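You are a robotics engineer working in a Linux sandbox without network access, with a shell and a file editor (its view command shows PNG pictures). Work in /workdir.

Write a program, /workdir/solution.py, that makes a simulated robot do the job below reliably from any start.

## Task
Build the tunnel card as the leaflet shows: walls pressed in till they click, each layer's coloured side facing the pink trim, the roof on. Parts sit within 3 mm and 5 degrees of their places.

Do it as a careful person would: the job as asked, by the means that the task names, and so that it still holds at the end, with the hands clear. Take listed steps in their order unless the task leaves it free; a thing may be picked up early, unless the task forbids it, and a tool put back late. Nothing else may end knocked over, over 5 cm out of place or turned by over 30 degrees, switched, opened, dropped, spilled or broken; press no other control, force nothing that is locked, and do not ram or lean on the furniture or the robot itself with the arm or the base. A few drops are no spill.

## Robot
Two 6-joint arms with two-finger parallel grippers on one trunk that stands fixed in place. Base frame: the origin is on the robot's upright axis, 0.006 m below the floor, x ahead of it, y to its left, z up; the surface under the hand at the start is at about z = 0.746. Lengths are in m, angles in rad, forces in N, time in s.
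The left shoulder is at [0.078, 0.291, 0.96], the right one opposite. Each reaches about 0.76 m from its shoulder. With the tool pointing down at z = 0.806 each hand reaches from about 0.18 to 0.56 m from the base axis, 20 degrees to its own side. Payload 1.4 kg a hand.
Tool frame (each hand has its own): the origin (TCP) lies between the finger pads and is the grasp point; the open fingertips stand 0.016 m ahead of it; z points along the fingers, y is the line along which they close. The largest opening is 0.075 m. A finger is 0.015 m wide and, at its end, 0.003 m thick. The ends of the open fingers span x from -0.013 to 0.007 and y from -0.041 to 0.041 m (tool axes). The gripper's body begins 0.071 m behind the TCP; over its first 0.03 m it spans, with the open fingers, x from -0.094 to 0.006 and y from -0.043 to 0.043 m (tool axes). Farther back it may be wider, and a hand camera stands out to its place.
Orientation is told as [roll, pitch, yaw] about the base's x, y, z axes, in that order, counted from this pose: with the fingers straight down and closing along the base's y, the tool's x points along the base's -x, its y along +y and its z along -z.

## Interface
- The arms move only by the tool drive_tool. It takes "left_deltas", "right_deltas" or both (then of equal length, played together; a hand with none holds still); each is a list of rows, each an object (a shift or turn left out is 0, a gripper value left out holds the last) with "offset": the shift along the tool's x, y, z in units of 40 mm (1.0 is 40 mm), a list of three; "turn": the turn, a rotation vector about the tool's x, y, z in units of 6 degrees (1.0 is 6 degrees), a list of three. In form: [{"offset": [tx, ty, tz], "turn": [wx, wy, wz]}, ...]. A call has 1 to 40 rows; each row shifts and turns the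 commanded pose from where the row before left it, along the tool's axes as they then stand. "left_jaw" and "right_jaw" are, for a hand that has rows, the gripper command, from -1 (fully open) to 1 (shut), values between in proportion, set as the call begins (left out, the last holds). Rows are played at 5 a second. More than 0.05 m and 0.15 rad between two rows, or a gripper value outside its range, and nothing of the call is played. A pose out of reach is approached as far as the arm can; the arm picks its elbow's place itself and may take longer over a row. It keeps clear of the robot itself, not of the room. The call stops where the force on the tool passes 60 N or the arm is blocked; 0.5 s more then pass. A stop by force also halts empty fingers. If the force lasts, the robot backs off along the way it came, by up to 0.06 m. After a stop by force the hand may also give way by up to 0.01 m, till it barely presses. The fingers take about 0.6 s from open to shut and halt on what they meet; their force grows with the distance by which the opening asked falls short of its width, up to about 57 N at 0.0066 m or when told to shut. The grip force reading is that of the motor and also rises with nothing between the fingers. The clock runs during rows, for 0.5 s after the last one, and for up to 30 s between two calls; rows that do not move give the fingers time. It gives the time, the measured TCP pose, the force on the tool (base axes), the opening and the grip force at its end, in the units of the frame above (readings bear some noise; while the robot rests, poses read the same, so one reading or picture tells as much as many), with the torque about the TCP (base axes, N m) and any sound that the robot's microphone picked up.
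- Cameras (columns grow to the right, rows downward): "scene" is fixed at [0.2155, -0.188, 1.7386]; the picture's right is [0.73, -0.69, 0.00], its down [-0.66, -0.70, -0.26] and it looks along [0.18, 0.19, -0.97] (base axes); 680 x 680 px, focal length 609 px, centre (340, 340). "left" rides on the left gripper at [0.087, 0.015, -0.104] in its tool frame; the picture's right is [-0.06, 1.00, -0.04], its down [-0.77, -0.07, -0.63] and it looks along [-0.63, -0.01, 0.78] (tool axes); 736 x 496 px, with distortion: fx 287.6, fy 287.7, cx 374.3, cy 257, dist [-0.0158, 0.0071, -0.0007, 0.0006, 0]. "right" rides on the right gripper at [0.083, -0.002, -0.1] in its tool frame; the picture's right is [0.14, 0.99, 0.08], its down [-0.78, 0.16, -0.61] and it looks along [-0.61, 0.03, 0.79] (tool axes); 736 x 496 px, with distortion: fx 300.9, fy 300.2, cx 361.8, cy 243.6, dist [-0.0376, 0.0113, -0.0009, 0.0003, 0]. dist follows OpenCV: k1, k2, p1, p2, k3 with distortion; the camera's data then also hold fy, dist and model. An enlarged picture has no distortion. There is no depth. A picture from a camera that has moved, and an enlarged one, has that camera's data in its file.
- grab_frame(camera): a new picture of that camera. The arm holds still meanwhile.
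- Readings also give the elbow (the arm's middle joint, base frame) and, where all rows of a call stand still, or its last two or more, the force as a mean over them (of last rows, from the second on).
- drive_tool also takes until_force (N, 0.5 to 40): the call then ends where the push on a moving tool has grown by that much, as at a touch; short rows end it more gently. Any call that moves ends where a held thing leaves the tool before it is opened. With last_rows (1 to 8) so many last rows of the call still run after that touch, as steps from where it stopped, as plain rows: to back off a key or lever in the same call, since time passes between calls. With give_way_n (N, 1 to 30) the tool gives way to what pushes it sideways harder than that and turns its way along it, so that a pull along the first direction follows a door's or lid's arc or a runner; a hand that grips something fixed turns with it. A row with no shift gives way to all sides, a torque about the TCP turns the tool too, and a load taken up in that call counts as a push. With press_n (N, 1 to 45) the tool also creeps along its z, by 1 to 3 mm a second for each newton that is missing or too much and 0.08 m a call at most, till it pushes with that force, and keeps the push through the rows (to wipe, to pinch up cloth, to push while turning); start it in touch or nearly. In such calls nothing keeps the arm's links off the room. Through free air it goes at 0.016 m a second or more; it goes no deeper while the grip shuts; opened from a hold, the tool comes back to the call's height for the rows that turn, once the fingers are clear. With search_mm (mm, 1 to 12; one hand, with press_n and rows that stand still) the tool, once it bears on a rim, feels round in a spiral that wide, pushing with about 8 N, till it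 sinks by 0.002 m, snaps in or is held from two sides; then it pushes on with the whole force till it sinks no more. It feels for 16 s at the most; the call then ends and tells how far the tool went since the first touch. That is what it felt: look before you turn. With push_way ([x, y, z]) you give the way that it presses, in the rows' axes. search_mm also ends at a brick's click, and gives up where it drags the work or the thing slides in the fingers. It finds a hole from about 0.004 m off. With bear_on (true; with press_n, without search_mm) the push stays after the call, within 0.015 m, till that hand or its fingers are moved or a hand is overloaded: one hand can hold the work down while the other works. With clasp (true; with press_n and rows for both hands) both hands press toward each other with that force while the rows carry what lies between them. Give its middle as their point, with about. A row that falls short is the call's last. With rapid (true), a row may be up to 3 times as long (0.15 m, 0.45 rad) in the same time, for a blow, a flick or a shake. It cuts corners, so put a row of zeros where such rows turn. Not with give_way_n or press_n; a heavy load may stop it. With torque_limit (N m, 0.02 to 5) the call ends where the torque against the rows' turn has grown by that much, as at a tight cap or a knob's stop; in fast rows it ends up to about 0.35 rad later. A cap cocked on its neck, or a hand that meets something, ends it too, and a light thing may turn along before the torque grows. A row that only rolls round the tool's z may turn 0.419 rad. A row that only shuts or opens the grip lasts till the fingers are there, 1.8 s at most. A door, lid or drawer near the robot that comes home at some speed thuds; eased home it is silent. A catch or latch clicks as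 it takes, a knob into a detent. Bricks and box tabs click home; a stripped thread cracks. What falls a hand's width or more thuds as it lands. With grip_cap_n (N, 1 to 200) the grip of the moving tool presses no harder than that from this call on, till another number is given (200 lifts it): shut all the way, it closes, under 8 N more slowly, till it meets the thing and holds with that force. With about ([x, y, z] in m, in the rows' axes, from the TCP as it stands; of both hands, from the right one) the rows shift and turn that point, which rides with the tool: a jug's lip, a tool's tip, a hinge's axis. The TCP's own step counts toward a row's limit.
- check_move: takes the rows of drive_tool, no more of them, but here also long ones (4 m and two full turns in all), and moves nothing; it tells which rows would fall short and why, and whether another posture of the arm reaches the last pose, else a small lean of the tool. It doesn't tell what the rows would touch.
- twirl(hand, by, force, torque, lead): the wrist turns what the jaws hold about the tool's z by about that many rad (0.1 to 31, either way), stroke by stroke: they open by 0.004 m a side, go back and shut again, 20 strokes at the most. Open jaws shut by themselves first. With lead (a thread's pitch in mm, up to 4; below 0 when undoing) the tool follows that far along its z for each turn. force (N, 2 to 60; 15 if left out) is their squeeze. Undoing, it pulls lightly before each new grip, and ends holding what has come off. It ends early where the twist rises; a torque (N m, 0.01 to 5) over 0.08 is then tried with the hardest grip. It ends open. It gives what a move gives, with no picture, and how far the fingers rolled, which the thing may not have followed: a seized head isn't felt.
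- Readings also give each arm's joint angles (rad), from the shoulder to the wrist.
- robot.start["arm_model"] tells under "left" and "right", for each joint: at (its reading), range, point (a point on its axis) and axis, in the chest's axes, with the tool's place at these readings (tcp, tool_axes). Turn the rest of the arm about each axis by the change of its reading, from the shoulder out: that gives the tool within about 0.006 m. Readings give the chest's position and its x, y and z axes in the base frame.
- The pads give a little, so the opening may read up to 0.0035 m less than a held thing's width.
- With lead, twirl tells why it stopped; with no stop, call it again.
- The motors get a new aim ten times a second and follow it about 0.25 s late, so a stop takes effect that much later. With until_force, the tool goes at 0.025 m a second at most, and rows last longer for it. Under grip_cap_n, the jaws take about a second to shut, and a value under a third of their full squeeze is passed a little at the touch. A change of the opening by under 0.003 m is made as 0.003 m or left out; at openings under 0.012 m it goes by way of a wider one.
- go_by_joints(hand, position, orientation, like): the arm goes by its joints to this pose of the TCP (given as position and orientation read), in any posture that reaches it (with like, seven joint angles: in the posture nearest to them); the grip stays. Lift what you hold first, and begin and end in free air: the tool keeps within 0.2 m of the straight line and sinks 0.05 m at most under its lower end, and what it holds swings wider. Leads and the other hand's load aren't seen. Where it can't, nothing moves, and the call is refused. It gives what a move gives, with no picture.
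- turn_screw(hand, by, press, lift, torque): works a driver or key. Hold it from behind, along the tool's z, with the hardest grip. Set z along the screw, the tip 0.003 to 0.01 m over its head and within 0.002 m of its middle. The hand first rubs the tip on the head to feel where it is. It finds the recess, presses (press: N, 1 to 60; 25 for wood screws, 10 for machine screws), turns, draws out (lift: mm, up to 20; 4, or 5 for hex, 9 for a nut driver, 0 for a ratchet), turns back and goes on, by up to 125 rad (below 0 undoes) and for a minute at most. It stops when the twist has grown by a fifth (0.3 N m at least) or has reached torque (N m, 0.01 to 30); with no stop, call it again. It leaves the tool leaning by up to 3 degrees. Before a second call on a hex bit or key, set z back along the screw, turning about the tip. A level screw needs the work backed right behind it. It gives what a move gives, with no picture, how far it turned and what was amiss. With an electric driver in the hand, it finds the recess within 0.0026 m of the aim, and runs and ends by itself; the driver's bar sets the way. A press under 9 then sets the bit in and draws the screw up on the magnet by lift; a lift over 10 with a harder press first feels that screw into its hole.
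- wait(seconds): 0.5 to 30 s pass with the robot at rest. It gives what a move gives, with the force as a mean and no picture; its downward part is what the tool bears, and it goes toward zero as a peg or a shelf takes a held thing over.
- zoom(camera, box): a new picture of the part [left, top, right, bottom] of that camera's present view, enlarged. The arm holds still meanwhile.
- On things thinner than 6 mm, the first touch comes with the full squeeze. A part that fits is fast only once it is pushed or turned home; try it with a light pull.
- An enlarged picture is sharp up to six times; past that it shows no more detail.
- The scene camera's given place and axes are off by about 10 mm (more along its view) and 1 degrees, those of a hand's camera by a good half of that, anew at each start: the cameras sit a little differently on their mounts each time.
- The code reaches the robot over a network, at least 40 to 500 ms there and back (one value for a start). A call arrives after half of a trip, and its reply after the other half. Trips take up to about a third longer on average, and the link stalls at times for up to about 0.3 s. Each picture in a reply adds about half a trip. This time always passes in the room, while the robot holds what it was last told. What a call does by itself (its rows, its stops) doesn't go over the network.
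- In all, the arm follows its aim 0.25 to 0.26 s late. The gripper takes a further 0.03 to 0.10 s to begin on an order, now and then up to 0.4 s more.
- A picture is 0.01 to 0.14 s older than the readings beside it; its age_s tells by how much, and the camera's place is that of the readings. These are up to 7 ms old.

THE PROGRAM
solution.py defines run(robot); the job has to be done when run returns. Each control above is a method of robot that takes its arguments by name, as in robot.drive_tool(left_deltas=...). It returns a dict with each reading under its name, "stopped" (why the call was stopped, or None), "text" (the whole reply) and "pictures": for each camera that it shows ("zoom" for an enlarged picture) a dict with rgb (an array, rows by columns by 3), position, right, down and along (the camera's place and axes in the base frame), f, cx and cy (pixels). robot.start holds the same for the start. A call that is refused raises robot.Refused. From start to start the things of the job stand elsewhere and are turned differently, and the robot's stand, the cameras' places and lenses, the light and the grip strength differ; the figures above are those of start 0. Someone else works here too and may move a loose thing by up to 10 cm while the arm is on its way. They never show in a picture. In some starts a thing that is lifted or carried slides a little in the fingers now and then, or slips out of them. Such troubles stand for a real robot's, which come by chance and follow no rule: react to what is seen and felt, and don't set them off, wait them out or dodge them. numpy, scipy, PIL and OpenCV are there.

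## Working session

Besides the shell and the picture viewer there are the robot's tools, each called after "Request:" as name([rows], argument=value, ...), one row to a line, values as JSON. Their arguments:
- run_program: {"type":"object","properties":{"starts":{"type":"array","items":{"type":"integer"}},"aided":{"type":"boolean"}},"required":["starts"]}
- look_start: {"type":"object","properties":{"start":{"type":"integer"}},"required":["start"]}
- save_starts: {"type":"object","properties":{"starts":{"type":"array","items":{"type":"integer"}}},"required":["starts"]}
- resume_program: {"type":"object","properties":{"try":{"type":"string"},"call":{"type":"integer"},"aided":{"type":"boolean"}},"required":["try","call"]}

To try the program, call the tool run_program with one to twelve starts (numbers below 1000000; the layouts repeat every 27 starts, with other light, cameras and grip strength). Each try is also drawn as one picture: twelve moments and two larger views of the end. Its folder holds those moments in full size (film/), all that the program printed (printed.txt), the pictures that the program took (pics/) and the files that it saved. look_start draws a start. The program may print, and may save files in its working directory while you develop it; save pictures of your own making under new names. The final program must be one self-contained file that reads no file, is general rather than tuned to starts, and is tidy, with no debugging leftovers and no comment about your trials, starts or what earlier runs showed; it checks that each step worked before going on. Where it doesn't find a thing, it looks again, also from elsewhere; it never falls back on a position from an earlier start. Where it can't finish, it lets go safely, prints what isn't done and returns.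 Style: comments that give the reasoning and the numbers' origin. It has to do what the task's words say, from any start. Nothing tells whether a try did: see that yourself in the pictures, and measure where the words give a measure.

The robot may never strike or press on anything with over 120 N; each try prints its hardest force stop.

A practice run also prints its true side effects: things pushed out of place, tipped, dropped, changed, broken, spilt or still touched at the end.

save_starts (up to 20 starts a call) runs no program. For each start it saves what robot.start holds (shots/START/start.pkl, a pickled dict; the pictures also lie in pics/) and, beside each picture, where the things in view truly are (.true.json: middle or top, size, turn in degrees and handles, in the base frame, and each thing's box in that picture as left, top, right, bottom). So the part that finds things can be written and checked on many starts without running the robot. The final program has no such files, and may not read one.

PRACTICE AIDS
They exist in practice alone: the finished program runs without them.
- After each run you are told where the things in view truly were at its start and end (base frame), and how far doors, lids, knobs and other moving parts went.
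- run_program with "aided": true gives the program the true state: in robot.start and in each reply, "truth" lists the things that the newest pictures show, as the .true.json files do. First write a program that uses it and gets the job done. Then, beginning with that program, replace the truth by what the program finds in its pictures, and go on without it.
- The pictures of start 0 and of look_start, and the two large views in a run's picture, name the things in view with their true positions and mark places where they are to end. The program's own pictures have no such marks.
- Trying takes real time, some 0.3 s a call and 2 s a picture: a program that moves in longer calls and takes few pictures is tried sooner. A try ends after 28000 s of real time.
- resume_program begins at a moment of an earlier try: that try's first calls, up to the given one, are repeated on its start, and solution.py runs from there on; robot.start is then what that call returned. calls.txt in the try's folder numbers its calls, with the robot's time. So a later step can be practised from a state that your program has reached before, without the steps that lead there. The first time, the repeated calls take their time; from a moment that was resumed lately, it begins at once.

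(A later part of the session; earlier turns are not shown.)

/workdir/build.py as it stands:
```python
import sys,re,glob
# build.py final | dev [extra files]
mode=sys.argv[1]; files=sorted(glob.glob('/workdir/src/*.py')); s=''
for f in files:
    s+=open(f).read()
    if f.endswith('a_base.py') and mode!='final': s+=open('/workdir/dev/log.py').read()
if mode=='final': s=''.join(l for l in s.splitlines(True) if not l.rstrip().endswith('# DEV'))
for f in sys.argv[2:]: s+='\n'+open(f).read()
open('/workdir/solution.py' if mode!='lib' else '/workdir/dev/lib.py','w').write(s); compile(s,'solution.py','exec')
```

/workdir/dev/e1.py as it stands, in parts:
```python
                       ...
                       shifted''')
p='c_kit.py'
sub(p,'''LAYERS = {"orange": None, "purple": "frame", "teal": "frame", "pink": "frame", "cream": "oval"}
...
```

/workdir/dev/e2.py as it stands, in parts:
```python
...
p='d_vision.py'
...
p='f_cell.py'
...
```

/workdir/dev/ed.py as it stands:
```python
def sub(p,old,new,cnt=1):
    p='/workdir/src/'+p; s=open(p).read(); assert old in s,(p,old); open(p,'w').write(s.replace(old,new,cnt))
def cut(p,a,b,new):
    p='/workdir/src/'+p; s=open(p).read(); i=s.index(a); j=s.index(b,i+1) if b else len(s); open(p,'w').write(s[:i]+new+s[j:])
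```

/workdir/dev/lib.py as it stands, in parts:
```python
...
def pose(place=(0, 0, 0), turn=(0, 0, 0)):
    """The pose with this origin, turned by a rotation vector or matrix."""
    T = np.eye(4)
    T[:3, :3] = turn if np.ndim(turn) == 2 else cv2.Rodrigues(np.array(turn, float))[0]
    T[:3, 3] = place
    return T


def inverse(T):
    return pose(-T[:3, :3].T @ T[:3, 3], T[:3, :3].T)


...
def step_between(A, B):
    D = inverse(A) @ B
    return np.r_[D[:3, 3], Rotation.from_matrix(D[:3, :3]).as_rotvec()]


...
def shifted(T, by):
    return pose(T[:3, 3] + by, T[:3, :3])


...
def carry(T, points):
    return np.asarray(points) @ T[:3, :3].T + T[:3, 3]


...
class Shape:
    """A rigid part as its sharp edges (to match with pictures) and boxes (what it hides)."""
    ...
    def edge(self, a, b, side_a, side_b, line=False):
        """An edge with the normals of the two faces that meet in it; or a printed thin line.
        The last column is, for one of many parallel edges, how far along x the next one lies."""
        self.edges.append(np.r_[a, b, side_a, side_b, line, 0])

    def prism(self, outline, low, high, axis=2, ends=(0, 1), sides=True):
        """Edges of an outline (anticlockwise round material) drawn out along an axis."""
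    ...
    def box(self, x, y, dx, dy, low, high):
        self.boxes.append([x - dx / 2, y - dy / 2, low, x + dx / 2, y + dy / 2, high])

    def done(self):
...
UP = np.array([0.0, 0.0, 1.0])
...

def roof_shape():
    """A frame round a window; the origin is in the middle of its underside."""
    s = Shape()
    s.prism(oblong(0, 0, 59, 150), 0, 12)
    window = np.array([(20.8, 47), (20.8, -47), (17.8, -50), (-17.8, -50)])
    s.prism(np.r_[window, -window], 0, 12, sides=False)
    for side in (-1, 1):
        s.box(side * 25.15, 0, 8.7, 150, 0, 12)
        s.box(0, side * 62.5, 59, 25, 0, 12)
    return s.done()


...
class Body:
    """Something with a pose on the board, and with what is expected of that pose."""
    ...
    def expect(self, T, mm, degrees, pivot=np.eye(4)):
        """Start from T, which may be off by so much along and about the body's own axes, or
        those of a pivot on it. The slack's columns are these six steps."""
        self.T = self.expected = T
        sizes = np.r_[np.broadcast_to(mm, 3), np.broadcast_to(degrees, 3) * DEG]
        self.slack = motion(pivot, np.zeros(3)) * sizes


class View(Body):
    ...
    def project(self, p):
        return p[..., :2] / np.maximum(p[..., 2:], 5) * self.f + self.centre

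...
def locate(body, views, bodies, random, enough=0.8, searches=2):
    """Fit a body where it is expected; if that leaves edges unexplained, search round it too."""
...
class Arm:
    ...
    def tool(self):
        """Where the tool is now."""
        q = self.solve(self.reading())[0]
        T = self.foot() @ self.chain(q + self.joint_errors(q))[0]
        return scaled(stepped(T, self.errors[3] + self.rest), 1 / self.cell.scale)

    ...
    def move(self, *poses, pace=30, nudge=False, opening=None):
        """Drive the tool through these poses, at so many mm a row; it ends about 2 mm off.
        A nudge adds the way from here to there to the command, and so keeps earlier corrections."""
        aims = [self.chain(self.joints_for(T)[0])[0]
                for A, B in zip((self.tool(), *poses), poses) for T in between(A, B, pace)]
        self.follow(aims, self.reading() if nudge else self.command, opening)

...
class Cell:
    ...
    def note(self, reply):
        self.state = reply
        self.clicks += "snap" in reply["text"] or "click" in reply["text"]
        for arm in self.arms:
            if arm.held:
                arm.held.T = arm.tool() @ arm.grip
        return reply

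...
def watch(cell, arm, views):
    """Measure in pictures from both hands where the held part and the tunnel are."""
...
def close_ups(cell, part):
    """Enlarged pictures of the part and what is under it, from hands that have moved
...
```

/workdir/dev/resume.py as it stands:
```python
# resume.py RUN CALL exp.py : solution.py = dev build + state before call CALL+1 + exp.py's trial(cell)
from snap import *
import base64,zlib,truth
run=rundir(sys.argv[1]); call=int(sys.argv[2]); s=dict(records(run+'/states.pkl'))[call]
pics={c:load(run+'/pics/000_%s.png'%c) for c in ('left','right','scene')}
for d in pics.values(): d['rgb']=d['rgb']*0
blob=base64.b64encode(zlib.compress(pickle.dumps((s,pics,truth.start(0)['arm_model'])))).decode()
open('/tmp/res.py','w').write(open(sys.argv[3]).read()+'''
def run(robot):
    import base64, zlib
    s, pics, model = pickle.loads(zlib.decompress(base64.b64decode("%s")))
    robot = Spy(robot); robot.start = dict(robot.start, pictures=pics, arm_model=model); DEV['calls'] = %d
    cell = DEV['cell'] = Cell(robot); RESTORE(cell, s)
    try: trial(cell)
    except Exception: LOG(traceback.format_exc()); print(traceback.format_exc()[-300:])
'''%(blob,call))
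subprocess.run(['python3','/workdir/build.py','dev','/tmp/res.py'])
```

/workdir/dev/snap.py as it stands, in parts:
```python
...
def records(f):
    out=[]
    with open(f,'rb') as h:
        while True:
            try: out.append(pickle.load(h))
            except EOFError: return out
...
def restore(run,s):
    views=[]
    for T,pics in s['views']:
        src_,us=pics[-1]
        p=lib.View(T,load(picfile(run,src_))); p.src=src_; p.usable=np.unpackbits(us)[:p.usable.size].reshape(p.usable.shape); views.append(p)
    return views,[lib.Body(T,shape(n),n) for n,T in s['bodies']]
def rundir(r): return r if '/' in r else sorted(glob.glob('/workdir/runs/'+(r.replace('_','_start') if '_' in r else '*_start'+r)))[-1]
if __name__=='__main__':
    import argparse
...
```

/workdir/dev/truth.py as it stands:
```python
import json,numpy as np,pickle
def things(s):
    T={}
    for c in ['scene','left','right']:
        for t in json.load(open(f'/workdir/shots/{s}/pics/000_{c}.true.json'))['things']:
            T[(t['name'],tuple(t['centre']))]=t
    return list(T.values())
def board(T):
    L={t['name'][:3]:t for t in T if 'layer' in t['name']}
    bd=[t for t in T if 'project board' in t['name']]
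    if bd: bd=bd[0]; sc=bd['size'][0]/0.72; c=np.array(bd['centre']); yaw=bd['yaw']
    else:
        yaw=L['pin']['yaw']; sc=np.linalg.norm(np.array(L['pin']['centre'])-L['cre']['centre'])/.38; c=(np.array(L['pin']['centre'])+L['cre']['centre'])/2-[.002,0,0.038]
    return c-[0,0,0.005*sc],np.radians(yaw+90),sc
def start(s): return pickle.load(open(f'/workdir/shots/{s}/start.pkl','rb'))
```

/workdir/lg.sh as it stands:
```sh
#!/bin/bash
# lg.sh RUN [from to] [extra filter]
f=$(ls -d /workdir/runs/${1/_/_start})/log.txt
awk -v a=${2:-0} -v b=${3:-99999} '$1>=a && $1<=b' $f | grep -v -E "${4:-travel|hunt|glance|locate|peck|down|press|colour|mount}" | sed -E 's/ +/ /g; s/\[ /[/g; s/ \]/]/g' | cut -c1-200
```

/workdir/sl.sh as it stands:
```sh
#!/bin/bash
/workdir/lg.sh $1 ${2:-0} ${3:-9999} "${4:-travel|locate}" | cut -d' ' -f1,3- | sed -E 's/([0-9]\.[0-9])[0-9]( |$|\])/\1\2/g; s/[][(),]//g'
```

Request:
run_program(starts=[22], aided=true)

```text
start 22: the program ran to its end; ended at 843 s after 554 calls; force stops 0; side effects: none; picture: runs/031_start22/film.png
truly, at the start (base frame, m): orange sky layer middle [0.411, -0.312, 0.788], turned -90.0 degrees; purple hill layer middle [0.576, 0.062, 0.781], turned -90.0 degrees; teal tree layer middle [0.404, 0.061, 0.783], turned -90.0 degrees; pink tulip layer middle [0.495, -0.312, 0.787], turned -90.0 degrees; cream window layer middle [0.487, 0.061, 0.789], turned -90.0 degrees; tunnel card roof middle [0.583, -0.341, 0.758], turned -90.0 degrees; white grooved wall middle [0.507, 0.184, 0.796], turned 90.0 degrees; white grooved wall middle [0.451, -0.435, 0.796], turned 90.0 degrees; tunnel card base middle [0.491, -0.125, 0.75], turned -90.0 degrees; blue project board middle [0.489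, -0.125, 0.749], turned -90.0 degrees
truly, at the end (base frame, m): orange sky layer middle [0.519, -0.127, 0.8], turned -90.0 degrees; purple hill layer middle [0.576, 0.062, 0.781], turned -90.0 degrees; teal tree layer middle [0.501, -0.127, 0.795], turned -90.0 degrees; pink tulip layer middle [0.49, -0.127, 0.799], turned -90.0 degrees; cream window layer middle [0.51, -0.127, 0.801], turned -90.0 degrees; tunnel card roof middle [0.583, -0.341, 0.758], turned -90.0 degrees; white grooved wall middle [0.5, -0.065, 0.8], turned 90.0 degrees; white grooved wall middle [0.5, -0.189, 0.8], turned 90.0 degrees; tunnel card base middle [0.492, -0.127, 0.75], turned -90.0 degrees; blue project board middle [0.489, -0.126, 0.749], turned -90.0 degrees
Setback: the purple layer has been moved.
Setback: the pink layer is not to be seen in the fingers.
Setback: the cream layer has been moved.
er
    seek(cell, part)
    ~~~~^^^^^^^^^^^^
  File "solution.py", line 1113, in seek
    if found < 0.6: raise ValueError('lost')  # DEV
                    ^^^^^^^^^^^^^^^^^^^^^^^^
ValueError: lost
```

```bash
cd /workdir; python3 dev/sum.py 031; grep -E "scan|PLACED" runs/031_start22/log.txt | sed -E 's/ +/ /g' | cut -c1-120
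```

```text
22 lef:0 P33/3/1 rig:0 P30/0/1 ora:0 wide139(0.312) !139<purple layer has been moved> pur:0 p180(0.84 -0.1 0.9 67.8 2.6 0.9 0.1) loosen tea:0 p229(0.64 1.7 -1.1 0.2 0.2 0.6 -0.7) w256(0.43 12 1 1 1 -10 3) w260(0.72 5 -0 0 -0 -5 0) w273(0.30 3 -4 -2 1 -3 -3) w277(0.58 -14 1 -1 0 8 4) w292(0.46 20 4 5 4 -15 -1) w296(0.77 12 -2 1 -0 -7 -4) w308(0.33 -6 4 0 1 5 1) w312(0.88 -6 -0 -0 -0 6 -0) w326(0.37 19 5 2 2 -12 1) w330(0.62 12 2 1 0 -7 0) w344(0.28 10 4 -1 3 -8 5) w348(0.87 -13 -1 -2 -0 8 -0) w364(0.47 8 15 2 1 -6 9) w368(0.52 9 8 -12 0 -6 2) !368<pink layer is not to be seen> w374(0.84 7 1 0 0 -6 -1) w405(0.51 17 5 -1 5 -11 3) w420(0.39 18 3 2 -1 -12 0) w424(0.81 -7 -2 -5 -2 5 1) w438(0.65 0 4 0 1 -0 13) w442(0.73 1 5 6 4 -1 -1) w457(0.44 1 -19 -7 -2 -0 0) w461(0.76 5 -4 -1 -2 -4 -0) w473(0.42 22 -12 -4 -2 -14 -0) w477(0.89 -10 0 -2 -0 8 1) w490(0.59 0 11 -2 4 -1 11) w494(0.67 5 2 -5 2 -3 -0) w506(0.84 1 -1 8 -2 -1 0) w510(0.84 1 -1 9 -2 -1 0) w521(0.36 -8 -7 0 0 6 0) pin:8 p542(0.84 -1.3 -0.5 0.2 -0.0 0.9 -0.0) !545<cream layer has been moved> EXC554
66 111s scan [0.89 0.84]
66 111s PLACED left wall 0.844 [-0.01 -0.07 0.15 0.06 -0.03 0.02] base [ 0.86 0.54 -0.2 ]
107 176s scan [0.88 0.82]
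107 176s PLACED right wall 0.857 [-0.03 0.06 -0.11 -0.06 -0.09 -0.25] base [ 0.85 -0.79 -0.22]
136 224s scan [0.97 0.92 0.65 0.63 0.55 0.36 0.34 0.46 0.38 0.52 0.66 0.67 0.67]
136 224s PLACED orange layer 0.966 [-0.37 0.44 0.11 0.01 0.09 -0.06] base [ 1.41 -0.93 -0.22]
180 313s scan [0.55 0.49 0.52 0.44 0.53 0.56 0.48 0.66 0.86 0.85 0.49 0.41 0.43]
180 313s PLACED purple layer 0.84 [-0.14 0.92 67.77 2.57 0.86 0.05] base [ 1.25 -0.9 -0.22]
195 336s scan [0.86 0.66 0.64 0.49 0.34 0.41 0.37 0.41 0.36 0.34 0.4 0.5 0.44]
195 336s PLACED purple layer 0.803 [ 1.12 -0.38 0.25 -0.02 -0.57 -0.08] base [ 1.13 -0.87 -0.21]
227 388s scan [0.55 0.52 0.4 0.39 0.36 0.37 0.34 0.32 0.35 0.4 0.42 0.41 0.48]
229 388s scan [0.64 0.6 0.38 0.39 0.35 0.35 0.34 0.31 0.26 0.31 0.32 0.32 0.35]
229 388s PLACED teal layer 0.64 [ 1.73 -1.05 0.22 0.17 0.56 -0.71] base [ 1.18 -0.87 -0.23]
542 819s scan [0.92 0.91 0.86 0.67 0.58 0.53 0.48 0.48 0.44 0.43 0.44 0.58 0.54]
542 819s PLACED pink layer 0.838 [-1.3 -0.5 0.24 -0.01 0.9 -0. ] base [ 1.06 -1.61 -0.27]
```

```bash
cd /workdir; ./sl.sh 031_22 136 152 "zzz"; ./sl.sh 031_22 229 280
```

```text
136 locate orange layer 0.9 30.7 -1.0 11.8 -0.0 0.1 -0.2 -0.4 0.1 0.1 -0.0 0.1 -0.0
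136 locate orange layer 0.7 0.8 0.9 30.7 -0.9 11.8 -0.0 0.1 -0.2 -0.4 0.2 -7.8 -0.0 0.1 -0.0
136 locate orange layer 0.6 0.6 0.6 29.8 -0.9 29.5 0.1 -0.0 -0.2 -1.3 0.3 1.8 0.0 -0.1 0.0
136 locate orange layer 0.4 0.6 0.6 29.8 -0.9 29.7 0.0 -0.0 -0.2 -1.3 0.2 -6. 0.0 -0.1 0.0
136 locate orange layer 0.3 0.5 0.5 29.3 -0.9 41.3 0.2 -0.2 -0.0 -1.9 0.2 -2.3 0.2 -0.3 0.1
136 locate orange layer 0.3 0.3 0.3 30.9 -1.2 50.5 0.2 -1.6 0.0 -0.3 -0.0 -1.1 0.1 -1.7 0.3
136 locate orange layer 0.3 0.2 0.3 30.8 -1.2 59.7 0.1 -0.0 0.3 -0.4 -0.0 0.0 0.1 -0.0 0.6
136 locate orange layer 0.3 0.4 0.3 33.0 -0.6 69.3 -3.1 -2.1 -0.8 1.8 0.6 1.6 -3.2 -2.2 -0.6
136 locate orange layer 0.3 0.3 0.3 30.8 -1.2 73.9 0.6 -2.5 -0.2 -0.4 0.0 -1.7 0.5 -2.5 -0.0
136 locate orange layer 0.4 0.5 0.4 30.8 -2.0 84.2 2.0 -1.6 -0.1 -0.3 -0.8 0.5 2.0 -1.6 0.0
136 locate orange layer 0.4 0.6 0.6 31.2 -0.4 101.6 -0.0 -2.8 -0.2 0.0 0.8 9.9 -0.1 -2.8 0.0
136 locate orange layer 0.5 0.6 0.6 31.2 -0.3 101.7 -0.0 -2.7 -0.2 -0.0 0.8 2. -0.1 -2.8 0.0
136 locate orange layer 0.5 0.6 0.6 31.1 -0.3 101.7 -0.0 -2.7 -0.2 -0.0 0.8 -5.9 -0.0 -2.8 0.
136 scan 0.9 0.9 0.6 0.6 0.5 0.3 0.3 0.4 0.3 0.5 0.6 0.6 0.6
136 PLACED orange layer 0.966 -0.3 0.4 0.1 0.0 0.0 -0.0 base 1.4 -0.9 -0.2
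136 plan purple layer 6.298 right 0 -15 81|t62 to90 skew 0. 0. 0.
136 travel left 24 0 -218.8 439.1 251.9
137 travel right 24 2 89.9 148.5 125.0
139 wide 0.312
139 glance right 0.352 -28.1 -81.5 -142.7 -20.0 0.4 15.8 0.983
139 locate purple layer 0.2 0.3 0.1 90.2 190.0 -0.0 0.0 7.7 0.0 0.1 -0.0 -0.0 -0. 7.8 0.0
139 TROUBLE the purple layer has been moved
140 travel left 24 0 -218.8 439.1 251.9
141 travel right 24 2 -208.2 -173.9 248.2
142 travel left 24 0 -11.9 187.4 211.8
144 glance left 0.875 0.8 0.3 -0.5 -0.0 -0.1 -0.0 0.983
144 travel left 24 0 -22.3 137.6 197.9
146 glance left 0.859 -0.7 -0.5 0.1 -0.0 0.0 0.1 0.983
146 travel left 24 0 4.6 271.0 208.3
148 glance left 0.898 -0.0 -0.2 -0.0 0.0 0.0 -0.1 0.983
148 hunt purple layer 0.477 0.899 -0.3 190.0 0.7 0.1 -0.1 -0.0
148 hunt purple layer 0.459 0.737 90.1 190.0 0.3 -0.0 -0.1 0.0
148 hunt purple layer 0.355 0.753 2.5 190.5 -0.1 0.2 -0.7 2.0
148 hunt purple layer 0.346 0.736 90.1 190.1 0.3 0.1 -0.1 0.2
148 hunt purple layer 0.337 0.737 89.9 190.0 0.4 -0.1 -0.1 -0.1
148 plan purple layer 5.089 right 0 -15 81|t30 to90 skew 0. 0. 0.
148 travel left 24 0 -218.8 439.2 251.9
149 travel right 24 0 -0.5 159.9 137.6
151 glance right 0.667 2.2 2.6 -1. 0.0 -0.2 0.4 0.983
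151 locate purple layer 0.7 0.7 0.7 -0.2 189.5 0.6 0.1 0.3 -0.0 0.1 -0.5 -0.0 0.0 0.4 0.0
229 scan 0.6 0.6 0.3 0.3 0.3 0.3 0.3 0.3 0.2 0.3 0.3 0.3 0.3
229 PLACED teal layer 0.6 1.7 -1.0 0.2 0.1 0.5 -0.7 base 1.1 -0.8 -0.2
229 plan pink layer 3.6 right 0 0 81|t14 to90 skew 0. 0. 0.
232 glance right 0.957 1.0 -0.3 -1.1 -0.0 -0.1 0.2 0.984
236 closed 2.4 -0.1 -1.3 0.5 -0.1 0.1 0.1
240 glance left 0.722 0.4 -0.8 0.2 -0.1 -0.0 -0.0 0.984
241 glance right 0.906 0.1 1.1 1.6 -0.0 0.3 -0.3 0.984
241 watch pink layer 0.911 -1.1 4.1 30.0 0.5 -0.6 0.6 slid -0.1 0.7 -0.1 0.1 -0.0 -0.0 base 1.3 -0.8 -0.3
244 watch pink layer 0.956 -0.6 -0.3 10.0 0.1 -0.0 -0.1 slid 0.0 -0.1 -0.0 -0.0 -0.0 0.0 base 1.2 -0.9 -0.3
245 peck 4.6 0.1 0.1 4.6 0.1 -0.0 0.0 2.1 1.6 2.4
246 peck 1.3 -0.4 -0.0 1.3 0.0 0.0 -0.0 4.6 2.6 2.1
247 peck 1.4 -0.2 0.2 1.4 0.0 0.0 -0.0 -4.5 -1.7 -2.0
248 peck 1.4 0.7 0.0 1.3 -0.1 -0.0 0.0 1.0 0.5 1.3
249 peck 1.4 0.5 0.1 0.5 -0.1 0.0 0.0 4.2 2.3 1.7
250 peck -0.2 1.0 0.2 -2.2 -0.0 -0.0 0.0 9.3 3.6 3.5
251 peck -1.8 0.9 0.6 -2.8 -0.0 -0.3 0.0 10.0 3.2 3.2
252 peck -3.4 0.5 0.6 -4.4 -0.0 -0.3 0.0 7.1 3.8 3.5
253 peck -5.0 1.1 1. -5.6 0.1 -0.4 0.0 7.2 3.7 3.9
254 peck -6.6 1.6 0.8 -6.5 0.2 -0.4 0.0 4.7 3.1 3.5
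256 watch pink layer 0.427 13.5 2.4 -5.4 1.6 -10.1 3.3 slid 12.1 1.3 1.2 1.4 -9.7 3.4 base 1.3 -0.8 -0.3
260 watch pink layer 0.716 3.2 -0.6 7.1 0.0 -5.2 0.4 slid 5.4 -0.1 0.0 -0.0 -5.2 0.4 base 1.4 -1.1 -0.3
261 peck 8.6 2.9 -0.8 8.5 -0.2 -2. 0.0 2.7 0.8 0.8
262 peck 3.8 0.3 -0.5 3.8 -0.0 -0.5 -0.0 -9.3 -3.3 -1.7
263 peck 3.2 1.3 -0.4 3.1 -0.1 -0.4 0.0 -8.0 -4.1 -1.7
264 peck 3.1 0.0 1.1 3.1 0.4 -0.0 -0.1 -6.6 -2.8 -2.6
265 peck 1.8 1.0 1.0 1.7 0.2 0.1 0.0 -6.7 -3.1 -2.5
266 peck 1.8 -2.5 0.5 0.0 0.0 0.6 0.0 8.6 3.0 2.6
267 peck 0.2 -2.1 0.1 -0.5 -0.0 0.5 0.0 7.6 3.0 4.5
268 peck -1.4 -1.4 0.0 -1.0 0.1 0.4 0.0 7.6 2.0 6.4
269 peck -3.0 -2.2 0.1 -4.7 0.0 0.6 0.0 6.5 2.5 3.2
270 peck -4.6 -1.9 0.2 -5.0 0.0 0.6 0.0 -4.3 -0.9 -0.4
271 peck -6.2 -1.9 -0.0 -8.2 0.0 0.4 0.0 7.8 2.7 2.5
273 watch pink layer 0.297 1.7 0.1 -9.2 1.3 -2.3 -2.0 slid 3.2 -4.4 -1.5 1.2 -2.5 -2.6 base 1.2 -0.8 -0.2
277 watch pink layer 0.578 -11.5 5.2 9.4 0.6 7.3 4.4 slid -13.5 0.9 -0.7 0.3 8.2 3.6 base 1.4 -1.0 -0.0
278 peck 7.6 -9.5 1.3 7.5 -0.1 3.5 1.5 9.5 4.5 2.8
279 peck 7.7 -3.4 -0.2 7.7 0.0 1.2 0.2 8.0 3.6 0.7
280 peck 7.5 0.3 0.4 7.4 0.1 0.3 0.1 7.1 3.1 1.5
```

```bash
cd /workdir/dev && python3 snap.py 031_22 | cut -c1-1300
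```

```text
[(0, 'there layer', 26), (1, 'there layer', 26), (2, 'there layer', 26), (3, 'there layer', 26), (4, 'there layer', 26), (5, 'survey', 26), (6, 'there left wall', 29), (7, 'watch left wall', 37), (8, 'watch left wall', 40), (9, 'watch left wall', 48), (10, 'placed left wall', 66), (11, 'there right wall', 69), (12, 'watch right wall', 77), (13, 'watch right wall', 80), (14, 'watch right wall', 90), (15, 'placed right wall', 107), (16, 'there orange layer', 110), (17, 'watch orange layer', 118), (18, 'watch orange layer', 121), (19, 'watch orange layer', 130), (20, 'placed orange layer', 136), (21, 'there purple layer', 139), (22, 'hunted purple layer', 148), (23, 'there purple layer', 151), (24, 'watch purple layer', 159), (25, 'watch purple layer', 162), (26, 'watch purple layer', 174), (27, 'placed purple layer', 180), (28, 'placed purple layer', 195), (29, 'there teal layer', 198), (30, 'watch teal layer', 206), (31, 'watch teal layer', 209), (32, 'watch teal layer', 221), (33, 'placed teal layer', 229), (34, 'there pink layer', 232), (35, 'watch pink layer', 241), (36, 'watch pink layer', 244), (37, 'watch pink layer', 256), (38, 'watch pink layer', 260), (39, 'watch pink layer', 273), (40, 'watch pink layer', 277), (41, 'watch pink layer', 292), (42, 'watch pink layer', 296)
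```

```bash
cd /workdir/dev && python3 snap.py 031_22 21 37 -raw -c 3 -s 0.8
```

```text
(no output)
```

View /workdir/m.png

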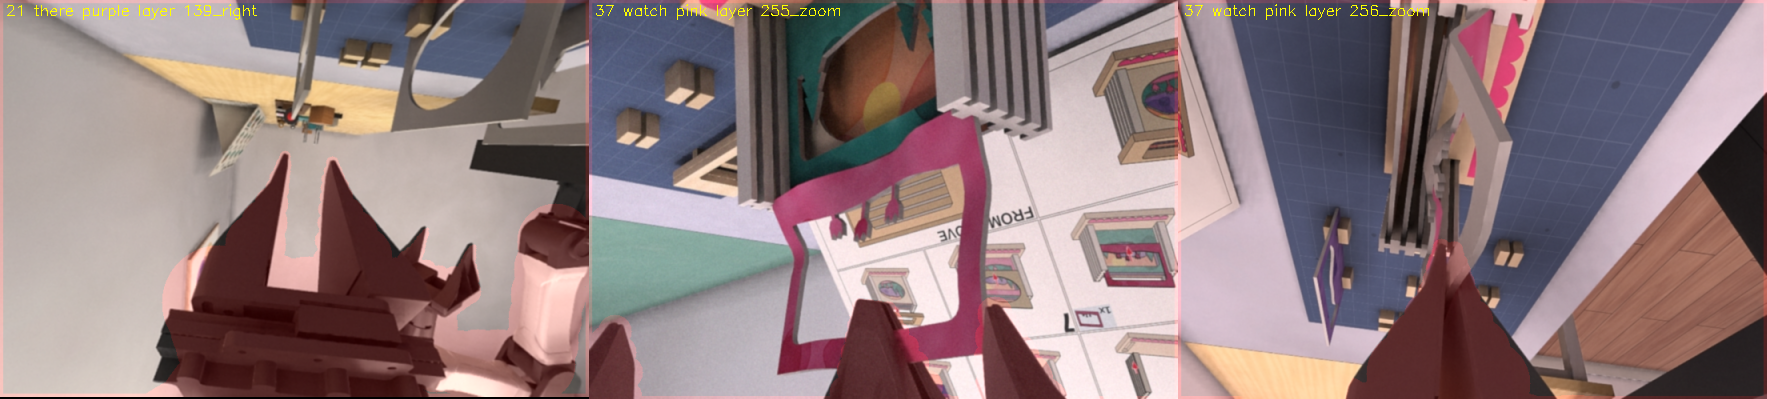

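```bash
cd /workdir/dev && cat > x1.py <<'E'
def trial(cell):
    arm = cell.arms[1]; part = arm.held
    arm.move(shifted(arm.tool(), 15 * UP), pace=5, nudge=True)
    for w in (0, 0.5, 1, 2, 4, 15):
        if w: cell.note(cell.robot.wait(seconds=w))
        watch(cell, arm, close_ups(cell, part))
E
python3 resume.py 031_22 256 x1.py
```

```text
(no output)
```

Request:
resume_program(try="runs/031_start22", call=256, aided=true)

```text
start 22: the program ran to its end; ended at 483 s after 18 calls; force stops 0; side effects: tunnel tulip is still touched; picture: runs/032_start22/film.png
truly, at the start (base frame, m): orange sky layer middle [0.411, -0.312, 0.788], turned -90.0 degrees; purple hill layer middle [0.576, 0.062, 0.781], turned -90.0 degrees; teal tree layer middle [0.404, 0.061, 0.783], turned -90.0 degrees; pink tulip layer middle [0.495, -0.312, 0.787], turned -90.0 degrees; cream window layer middle [0.487, 0.061, 0.789], turned -90.0 degrees; tunnel card roof middle [0.583, -0.341, 0.758], turned -90.0 degrees; white grooved wall middle [0.507, 0.184, 0.796], turned 90.0 degrees; white grooved wall middle [0.451, -0.435, 0.796], turned 90.0 degrees; tunnel card base middle [0.491, -0.125, 0.75], turned -90.0 degrees; blue project board middle [0.489, -0.125, 0.749], turned -90.0 degrees
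truly, at the end (base frame, m): orange sky layer middle [0.519, -0.126, 0.8], turned -90.0 degrees; purple hill layer middle [0.576, 0.062, 0.781], turned -90.0 degrees; teal tree layer middle [0.502, -0.126, 0.795], turned -90.0 degrees; pink tulip layer middle [0.492, -0.126, 0.902], turned -90.0 degrees; cream window layer middle [0.51, -0.127, 0.801], turned -90.0 degrees; tunnel card roof middle [0.583, -0.341, 0.758], turned -90.0 degrees; white grooved wall middle [0.5, -0.065, 0.8], turned 90.0 degrees; white grooved wall middle [0.5, -0.188, 0.8], turned 90.0 degrees; tunnel card base middle [0.492, -0.127, 0.75], turned -90.0 degrees; blue project board middle [0.489, -0.125, 0.749], turned -90.0 degrees; tunnel card leaflet middle [0.764, -0.191, 0.869], turned -93.0 degrees
```

```bash
cd /workdir; ./lg.sh 032_22 0 999; cd dev; python3 snap.py 032_22 0 2 5 -raw -c 3 -s 0.8 -v 1
```

```text
259 444s watch pink layer 0.731 [5.79 -0.19 8.8 0.21 -5.51 0.4] slid [5.46 -0.14 0.11 0.01 -5.28 0.49] base [1.42 -1.25 -0.38]
262 448s watch pink layer 0.74 [5.87 -0.23 8.79 0.19 -5.53 0.38] slid [5.54 -0.17 0.1 -0.01 -5.32 0.46] base [1.44 -1.22 -0.38]
265 452s watch pink layer 0.747 [6.16 -0.1 8.77 0.22 -5.63 0.14] slid [5.83 -0.04 0.06 0.03 -5.42 0.22] base [1.45 -1.22 -0.39]
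268 457s watch pink layer 0.751 [6.23 -0.06 8.75 0.22 -5.67 0.1] slid [5.89 -0.02 0.05 0.03 -5.46 0.19] base [1.45 -1.24 -0.39]
271 464s watch pink layer 0.76 [6.29 -0.04 8.73 0.23 -5.69 0.05] slid [5.93 0.01 0.03 0.04 -5.48 0.14] base [1.45 -1.22 -0.38]
274 482s watch pink layer 0.682 [5.6 -0.76 8.76 0.1 -5.68 1.15] slid [5.23 -0.64 0.1 -0.11 -5.5 1.23] base [1.48 -1.23 -0.39]
```

View /workdir/m.png

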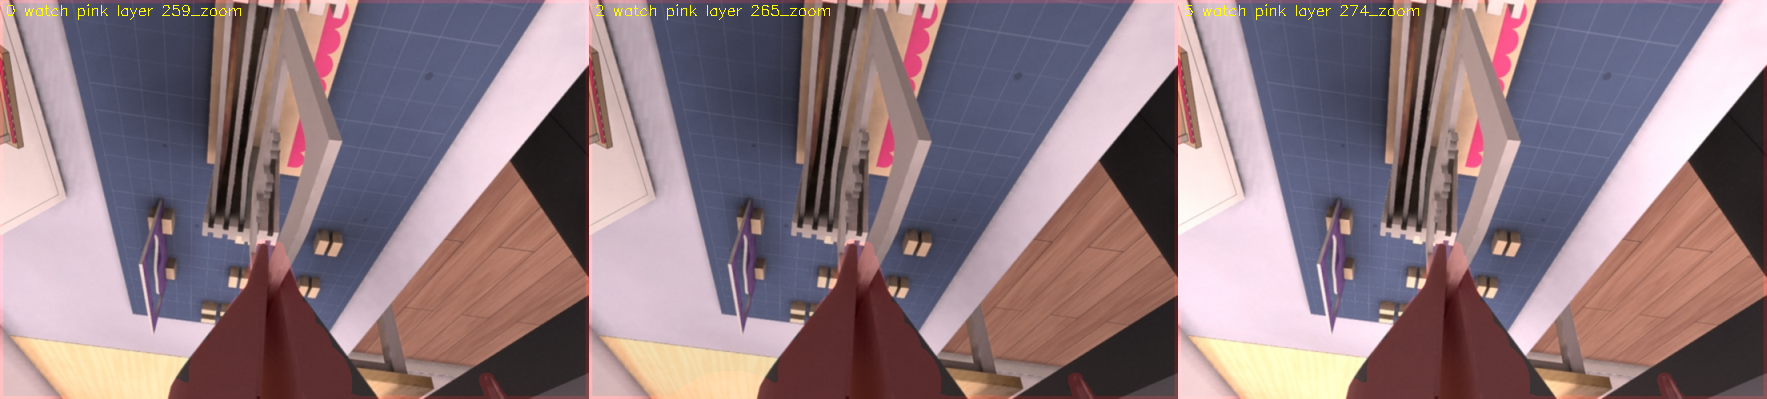

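```bash
cd /workdir/dev && cat > t1.py <<'E'
from snap import *
from lib import *
run=rundir('031_22'); S=records(run+'/snaps.pkl'); ST=dict(records(run+'/states.pkl')); ims=[]
for i in (37,41):
    s=S[i]; views,bodies=restore(run,s); T=[p for p in ST[s['call']-1]['parts'] if 'pink' in p[1]][0][2]
    v=views[0]; im=cv2.resize(np.uint8(v.rgb[...,::-1]),None,fx=2,fy=2,interpolation=cv2.INTER_CUBIC)
    for z in range(0,91,10):
        for y in (-60.5,60.5):
            u=v.project(carry(inverse(v.T)@T,[(-1.5,y,z)]))[0]*2+.5; cv2.circle(im,tuple(map(int,u)),3,(0,255,255),-1)
    ims.append(cv2.rotate(im[200:990,330:1150],cv2.ROTATE_180))
cv2.imwrite('/workdir/m.png',np.hstack(ims))
E
python3 t1.py
```

```text
(no output)
```

View /workdir/m.png

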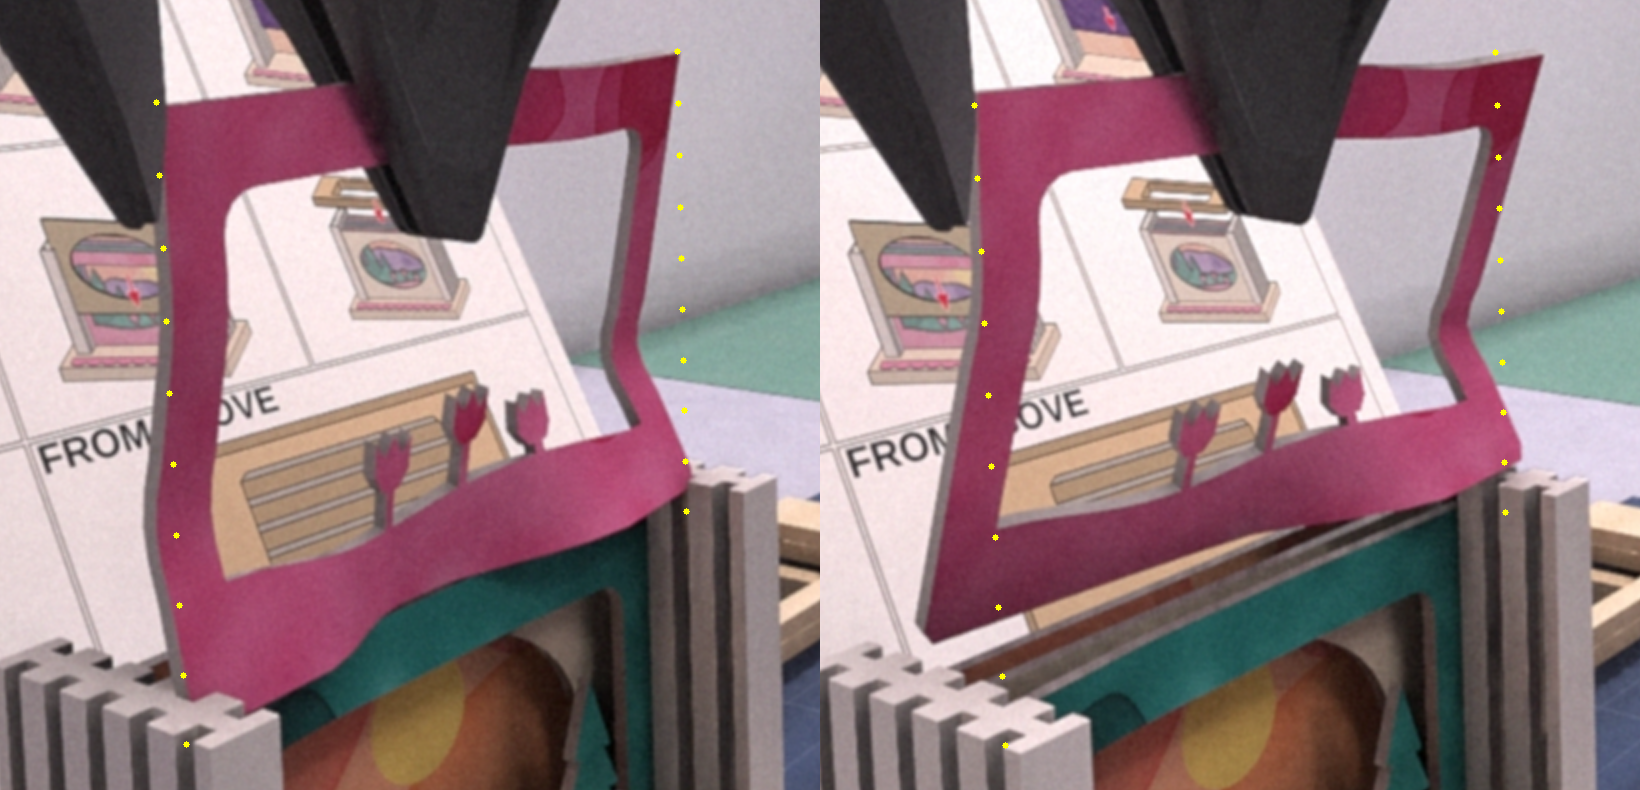

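```bash
cd /workdir/dev && cat > pk.py <<'E'
import glob,re,sys,numpy as np
rows=[]
for d in sorted(sum((glob.glob('/workdir/runs/%s*'%r) for r in sys.argv[1:]),[])):
    try: L=open(d+'/log.txt').read().split('\n')
    except FileNotFoundError: continue
    seq=[]; name=None; first={}; pend=None
    for l in L:
        w=l.replace('[',' ').replace(']',' ').replace(',',' ').split()
        if len(w)<4: continue
        if w[2]=='peck':
            if pend: rows.append(pend+[0]); pend=None
            seq.append([float(x) for x in w[4:10]])
        elif w[2]=='watch':
            name=w[3]
            if seq and w[4]=='layer' and name not in first:
                first[name]=1; s=np.array(seq); i=np.argmax(s[:,2]<0)
                if i: pend=[d.split('/')[-1].replace('_start','_'),name[:3],len(s[:i]),s[i-1],s[i]]
            seq=[]
        elif w[2]=='IN' and pend: rows.append(pend+[1]); pend=None
    if pend: rows.append(pend+[0])
out=[]
for r,n,k,a,b,ok in rows:
    t=a[2]/(a[2]-b[2]); c=a+(b-a)*t; out.append((c[0],'%s%s %.1f>%.1f(%.1f) w%.1f'%('' if ok else 'MISS ',n[0],a[0],b[0],a[2],c[5]*1.05)))
print(len(out),sum('MISS' in o[1] for o in out)); print(' | '.join('%.2f %s'%o for o in sorted(out)))
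E
python3 pk.py 014 015 016 017 018 028 031; cat lag.py | head -30
```

```text
42 7
-1.92 MISS o -1.2>-2.2(1.5) w0.0 | -1.21 p -0.7>-1.6(0.6) w-0.3 | -1.14 p -0.3>-1.3(2.1) w0.0 | -1.13 t 0.3>-1.2(2.2) w0.1 | -1.02 p -0.1>-1.2(4.3) w-0.1 | -1.01 c -0.7>-1.2(3.6) w0.2 | -0.94 p -0.0>-0.9(2.1) w-0.1 | -0.91 t -0.8>-1.5(0.1) w0.2 | -0.90 o -0.9>-1.1(0.1) w0.0 | -0.82 o -0.1>-0.9(2.8) w0.0 | -0.68 o -0.7>0.7(0.1) w-0.0 | -0.50 o -0.4>-0.5(1.7) w0.0 | -0.48 t -0.6>0.1(0.2) w0.1 | -0.42 t 0.7>-0.6(3.8) w0.1 | -0.39 p -0.3>-0.5(1.2) w0.1 | -0.39 p -0.1>-0.4(1.4) w0.1 | -0.33 t -0.3>-0.3(1.2) w0.1 | -0.33 MISS t -0.7>0.2(0.2) w0.1 | -0.25 MISS p 0.5>-0.6(1.2) w0.0 | -0.23 MISS o 1.7>-0.5(3.2) w-0.2 | -0.19 p -0.2>-0.2(1.5) w-0.1 | -0.17 o -0.9>0.2(0.8) w0.2 | -0.14 p 0.3>-0.3(2.4) w0.2 | -0.12 o -0.6>0.1(1.4) w0.1 | -0.11 p -0.1>-0.1(1.0) w-0.0 | -0.10 c -0.1>0.1(0.1) w0.1 | -0.05 p -0.1>0.9(0.1) w-0.0 | -0.05 t 0.3>-0.2(1.2) w0.0 | -0.03 p -0.0>-0.1(0.2) w-0.1 | -0.00 p -0.1>0.2(0.6) w-0.0 | 0.04 o -0.1>0.3(0.9) w0.1 | 0.05 c 0.3>-0.0(1.4) w-0.0 | 0.09 p -0.1>0.3(0.8) w-0.0 | 0.15 MISS p -0.0>0.4(0.6) w0.0 | 0.15 p 0.0>0.2(1.5) w0.0 | 0.17 t 0.3>0.1(2.4) w-0.0 | 0.34 c 0.8>-0.6(0.6) w-0.0 | 0.49 o -0.5>0.5(8.1) w-0.0 | 0.64 MISS p 0.5>1.1(0.5) w0.0 | 0.73 o 0.8>-0.2(0.1) w0.2 | 0.83 o -0.7>0.9(2.9) w0.0 | 0.95 MISS p 1.2>0.8(1.0) w-0.3
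from snap import *
from lib import *
import truth
from fake import Fake
run=rundir(sys.argv[1]); C=records(run+'/calls.pkl'); n=int(sys.argv[1].split('_')[1]); st=truth.start(n)
cell=Cell(Fake(st))
for arm in cell.arms:
    cell.state=st; cmd=arm.reading(); qp=arm.solve(cmd)[0]; qcp=qp; rows=[]
    for c in C:
        if c[1]!='drive_tool' or arm.name+'_deltas' not in c[2]: continue
        for r in c[2][arm.name+'_deltas']: cmd=stepped(cmd,np.r_[np.array(r.get('offset',(0,0,0)))*40,np.array(r.get('turn',(0,0,0)))*6*DEG])
        cell.state=c[3]; q=arm.solve(arm.reading())[0]; qc=arm.solve(cmd)[0]
        rows.append((c[0],(qc-qcp)*1000,(q-qp)*1000,(qc-q)*1000)); qp,qcp=q,qc
    if arm.name==sys.argv[2]:
        for r in rows[int(sys.argv[3]):int(sys.argv[4])]: print(r[0],' | '.join('%6.1f %6.1f %5.1f'%(r[1][j],r[2][j],r[3][j]) for j in range(5)))
```

```bash
cd /workdir/dev && cat > e.py <<'E'
from ed import *
sub('c_kit.py','''def roof_shape''','''def corner_shape(side):
    """The left (1) or right (-1) corner of a layer's foot, with the origin at its tip."""
    s = Shape()
    outline = np.array([(-30, 0), (-2.5, 0), (0, 2.5), (0, 28), (-30, 28)]) * [side, 1]
    s.prism(outline[::side], -1.47, 1.47, axis=0, sides=False)
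    s.edges = [edge for edge in s.edges if edge[7] * side > 0.5 or edge[8] < -0.5]
    s.box(0, -15 * side, 2.94, 30, 0, 28)
    return s.done()


def roof_shape''')
E
python3 e.py; cat > t1.py <<'E'
from snap import *
from lib import *
lib.LOG=lambda *a:None
rnd=np.random.default_rng(0)
def corners(part,views,bodies):
    out=[]
    for side in (1,-1):
        c=Body(part.T,corner_shape(side),'corner'); c.expect(part.T@pose((0,side*60.5,0)),(3,.4,.7),(.3,4,3))
        f=locate(c,views,[b for b in bodies if b is not part]+[c],rnd,0.85,4); out.append((c,f))
    return out
if __name__=='__main__':
  E=[]
  for r in sys.argv[1:]:
    run=rundir(r); o=[]
    for s in records(run+'/snaps.pkl'):
        if not (s['tag'].startswith('watch') and 'layer' in s['tag'] and 'zoom' in s['views'][0][1][0][0]): continue
        views,bodies=restore(run,s); part=[b for b in bodies if b.name==s['tag'][6:]][0]
        cs=corners(part,views,bodies); h=step_between(bodies[1].T,part.T)[2]-109
        o.append('%d%s h%.0f '%(s['call'],part.name[:2],h)+' '.join('%.2f:%.1f,%.1f'%(f,*step_between(c.expected,c.T)[[0,2]]) for c,f in cs))
    print(r,' | '.join(o).replace('0.','.'),flush=True)
E
OMP_NUM_THREADS=1 python3 t1.py 028_20 018_3 018_9 018_7 018_0
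```

```text
028_20 162or h3 .90:-.1,.1 .78:.0,-.0 | 174or h-7 .82:-.1,.1 .76:.1,.0 | 195pu h3 .75:-.0,.2 .82:.0,.0 | 208pu h-8 .67:-.2,.2 .74:-.0,-.1 | 228te h6 .87:.0,.1 .91:.0,.0 | 240te h-6 .88:-.4,.1 .75:-.0,-.1 | 272pi h5 .84:.1,-.0 .71:.0,-.0 | 284pi h-6 .81:.1,.0 .71:.2,-.0 | 303cr h9 .87:-.0,-.0 .86:.1,-.1 | 312cr h-6 .88:-.1,.1 .76:.1,-.1
018_3 108or h4 .87:.0,-.1 .88:.0,.1 | 118or h-6 .85:-.0,-.0 .89:-.1,.1 | 151pu h8 .92:.0,.0 .84:.0,-.1 | 160pu h-6 .83:.0,.0 .78:-.0,-.1 | 187te h3 .85:.1,-.1 .85:-.0,.1 | 199te h-6 .82:.0,-.0 .81:-.0,-.0 | 225pi h7 .82:.1,-.3 .88:-.0,.1 | 234pi h-7 .78:.2,.0 .83:-.1,.1 | 261cr h9 .90:.0,.0 .84:.0,-.0 | 270cr h-6 .76:.1,-.0 .72:.1,-.1
018_9 102or h8 .89:.0,.2 .85:-.0,.0 | 111or h-8 .87:.2,.0 .83:.0,-.0 | 142pu h8 .87:.1,.3 .82:-.0,-.1 | 167pu h5 .89:-.0,.1 .85:.1,.0 | 188pu h-7 .89:.0,.1 .83:.1,-.0 | 218te h3 .86:.0,.0 .87:.0,-.0 | 238te h-5 .81:-.1,.0 .79:.0,-.1 | 264pi h9 .87:.1,-.6 .72:-.1,.1 | 273pi h-8 .78:-.0,.2 .69:.1,.0 | 302cr h5 .86:-.1,.0 .80:-.3,-1.2 | 312cr h-7 .86:-.0,.0 .81:.1,-.1
018_7 110or h6 .90:-.1,-.1 .88:-.1,.1 | 120or h-9 .85:.1,-.7 .89:.1,.1 | 151pu h8 .90:-.0,.1 .85:-.1,.0 | 160pu h-6 .87:.0,-.0 .63:.3,-.1 | 188te h9 .80:.1,-.0 .87:.0,.2 | 209te h3 .85:-.1,-.1 .89:-.1,.1 | 237te h4 .87:.0,-.1 .89:-.2,.3 | 261te h-5 .85:-.5,-.1 .82:-.1,.0 | 285pi h5 .82:.0,-.1 .78:.0,.2 | 297pi h-7 .82:.1,-.1 .82:.0,.1
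018_0 103or h7 .85:.0,-.1 .74:.0,.0 | 119or h-6 .87:.0,-.1 .76:-.0,.1 | 150pu h7 .90:-.0,-.0 .89:-.0,-.0 | 162pu h-8 .88:.0,-.1 .89:.0,.0 | 189te h5 .90:.0,-.0 .72:-.0,.1 | 202te h-6 .86:.1,-.1 .77:-.1,.1
```

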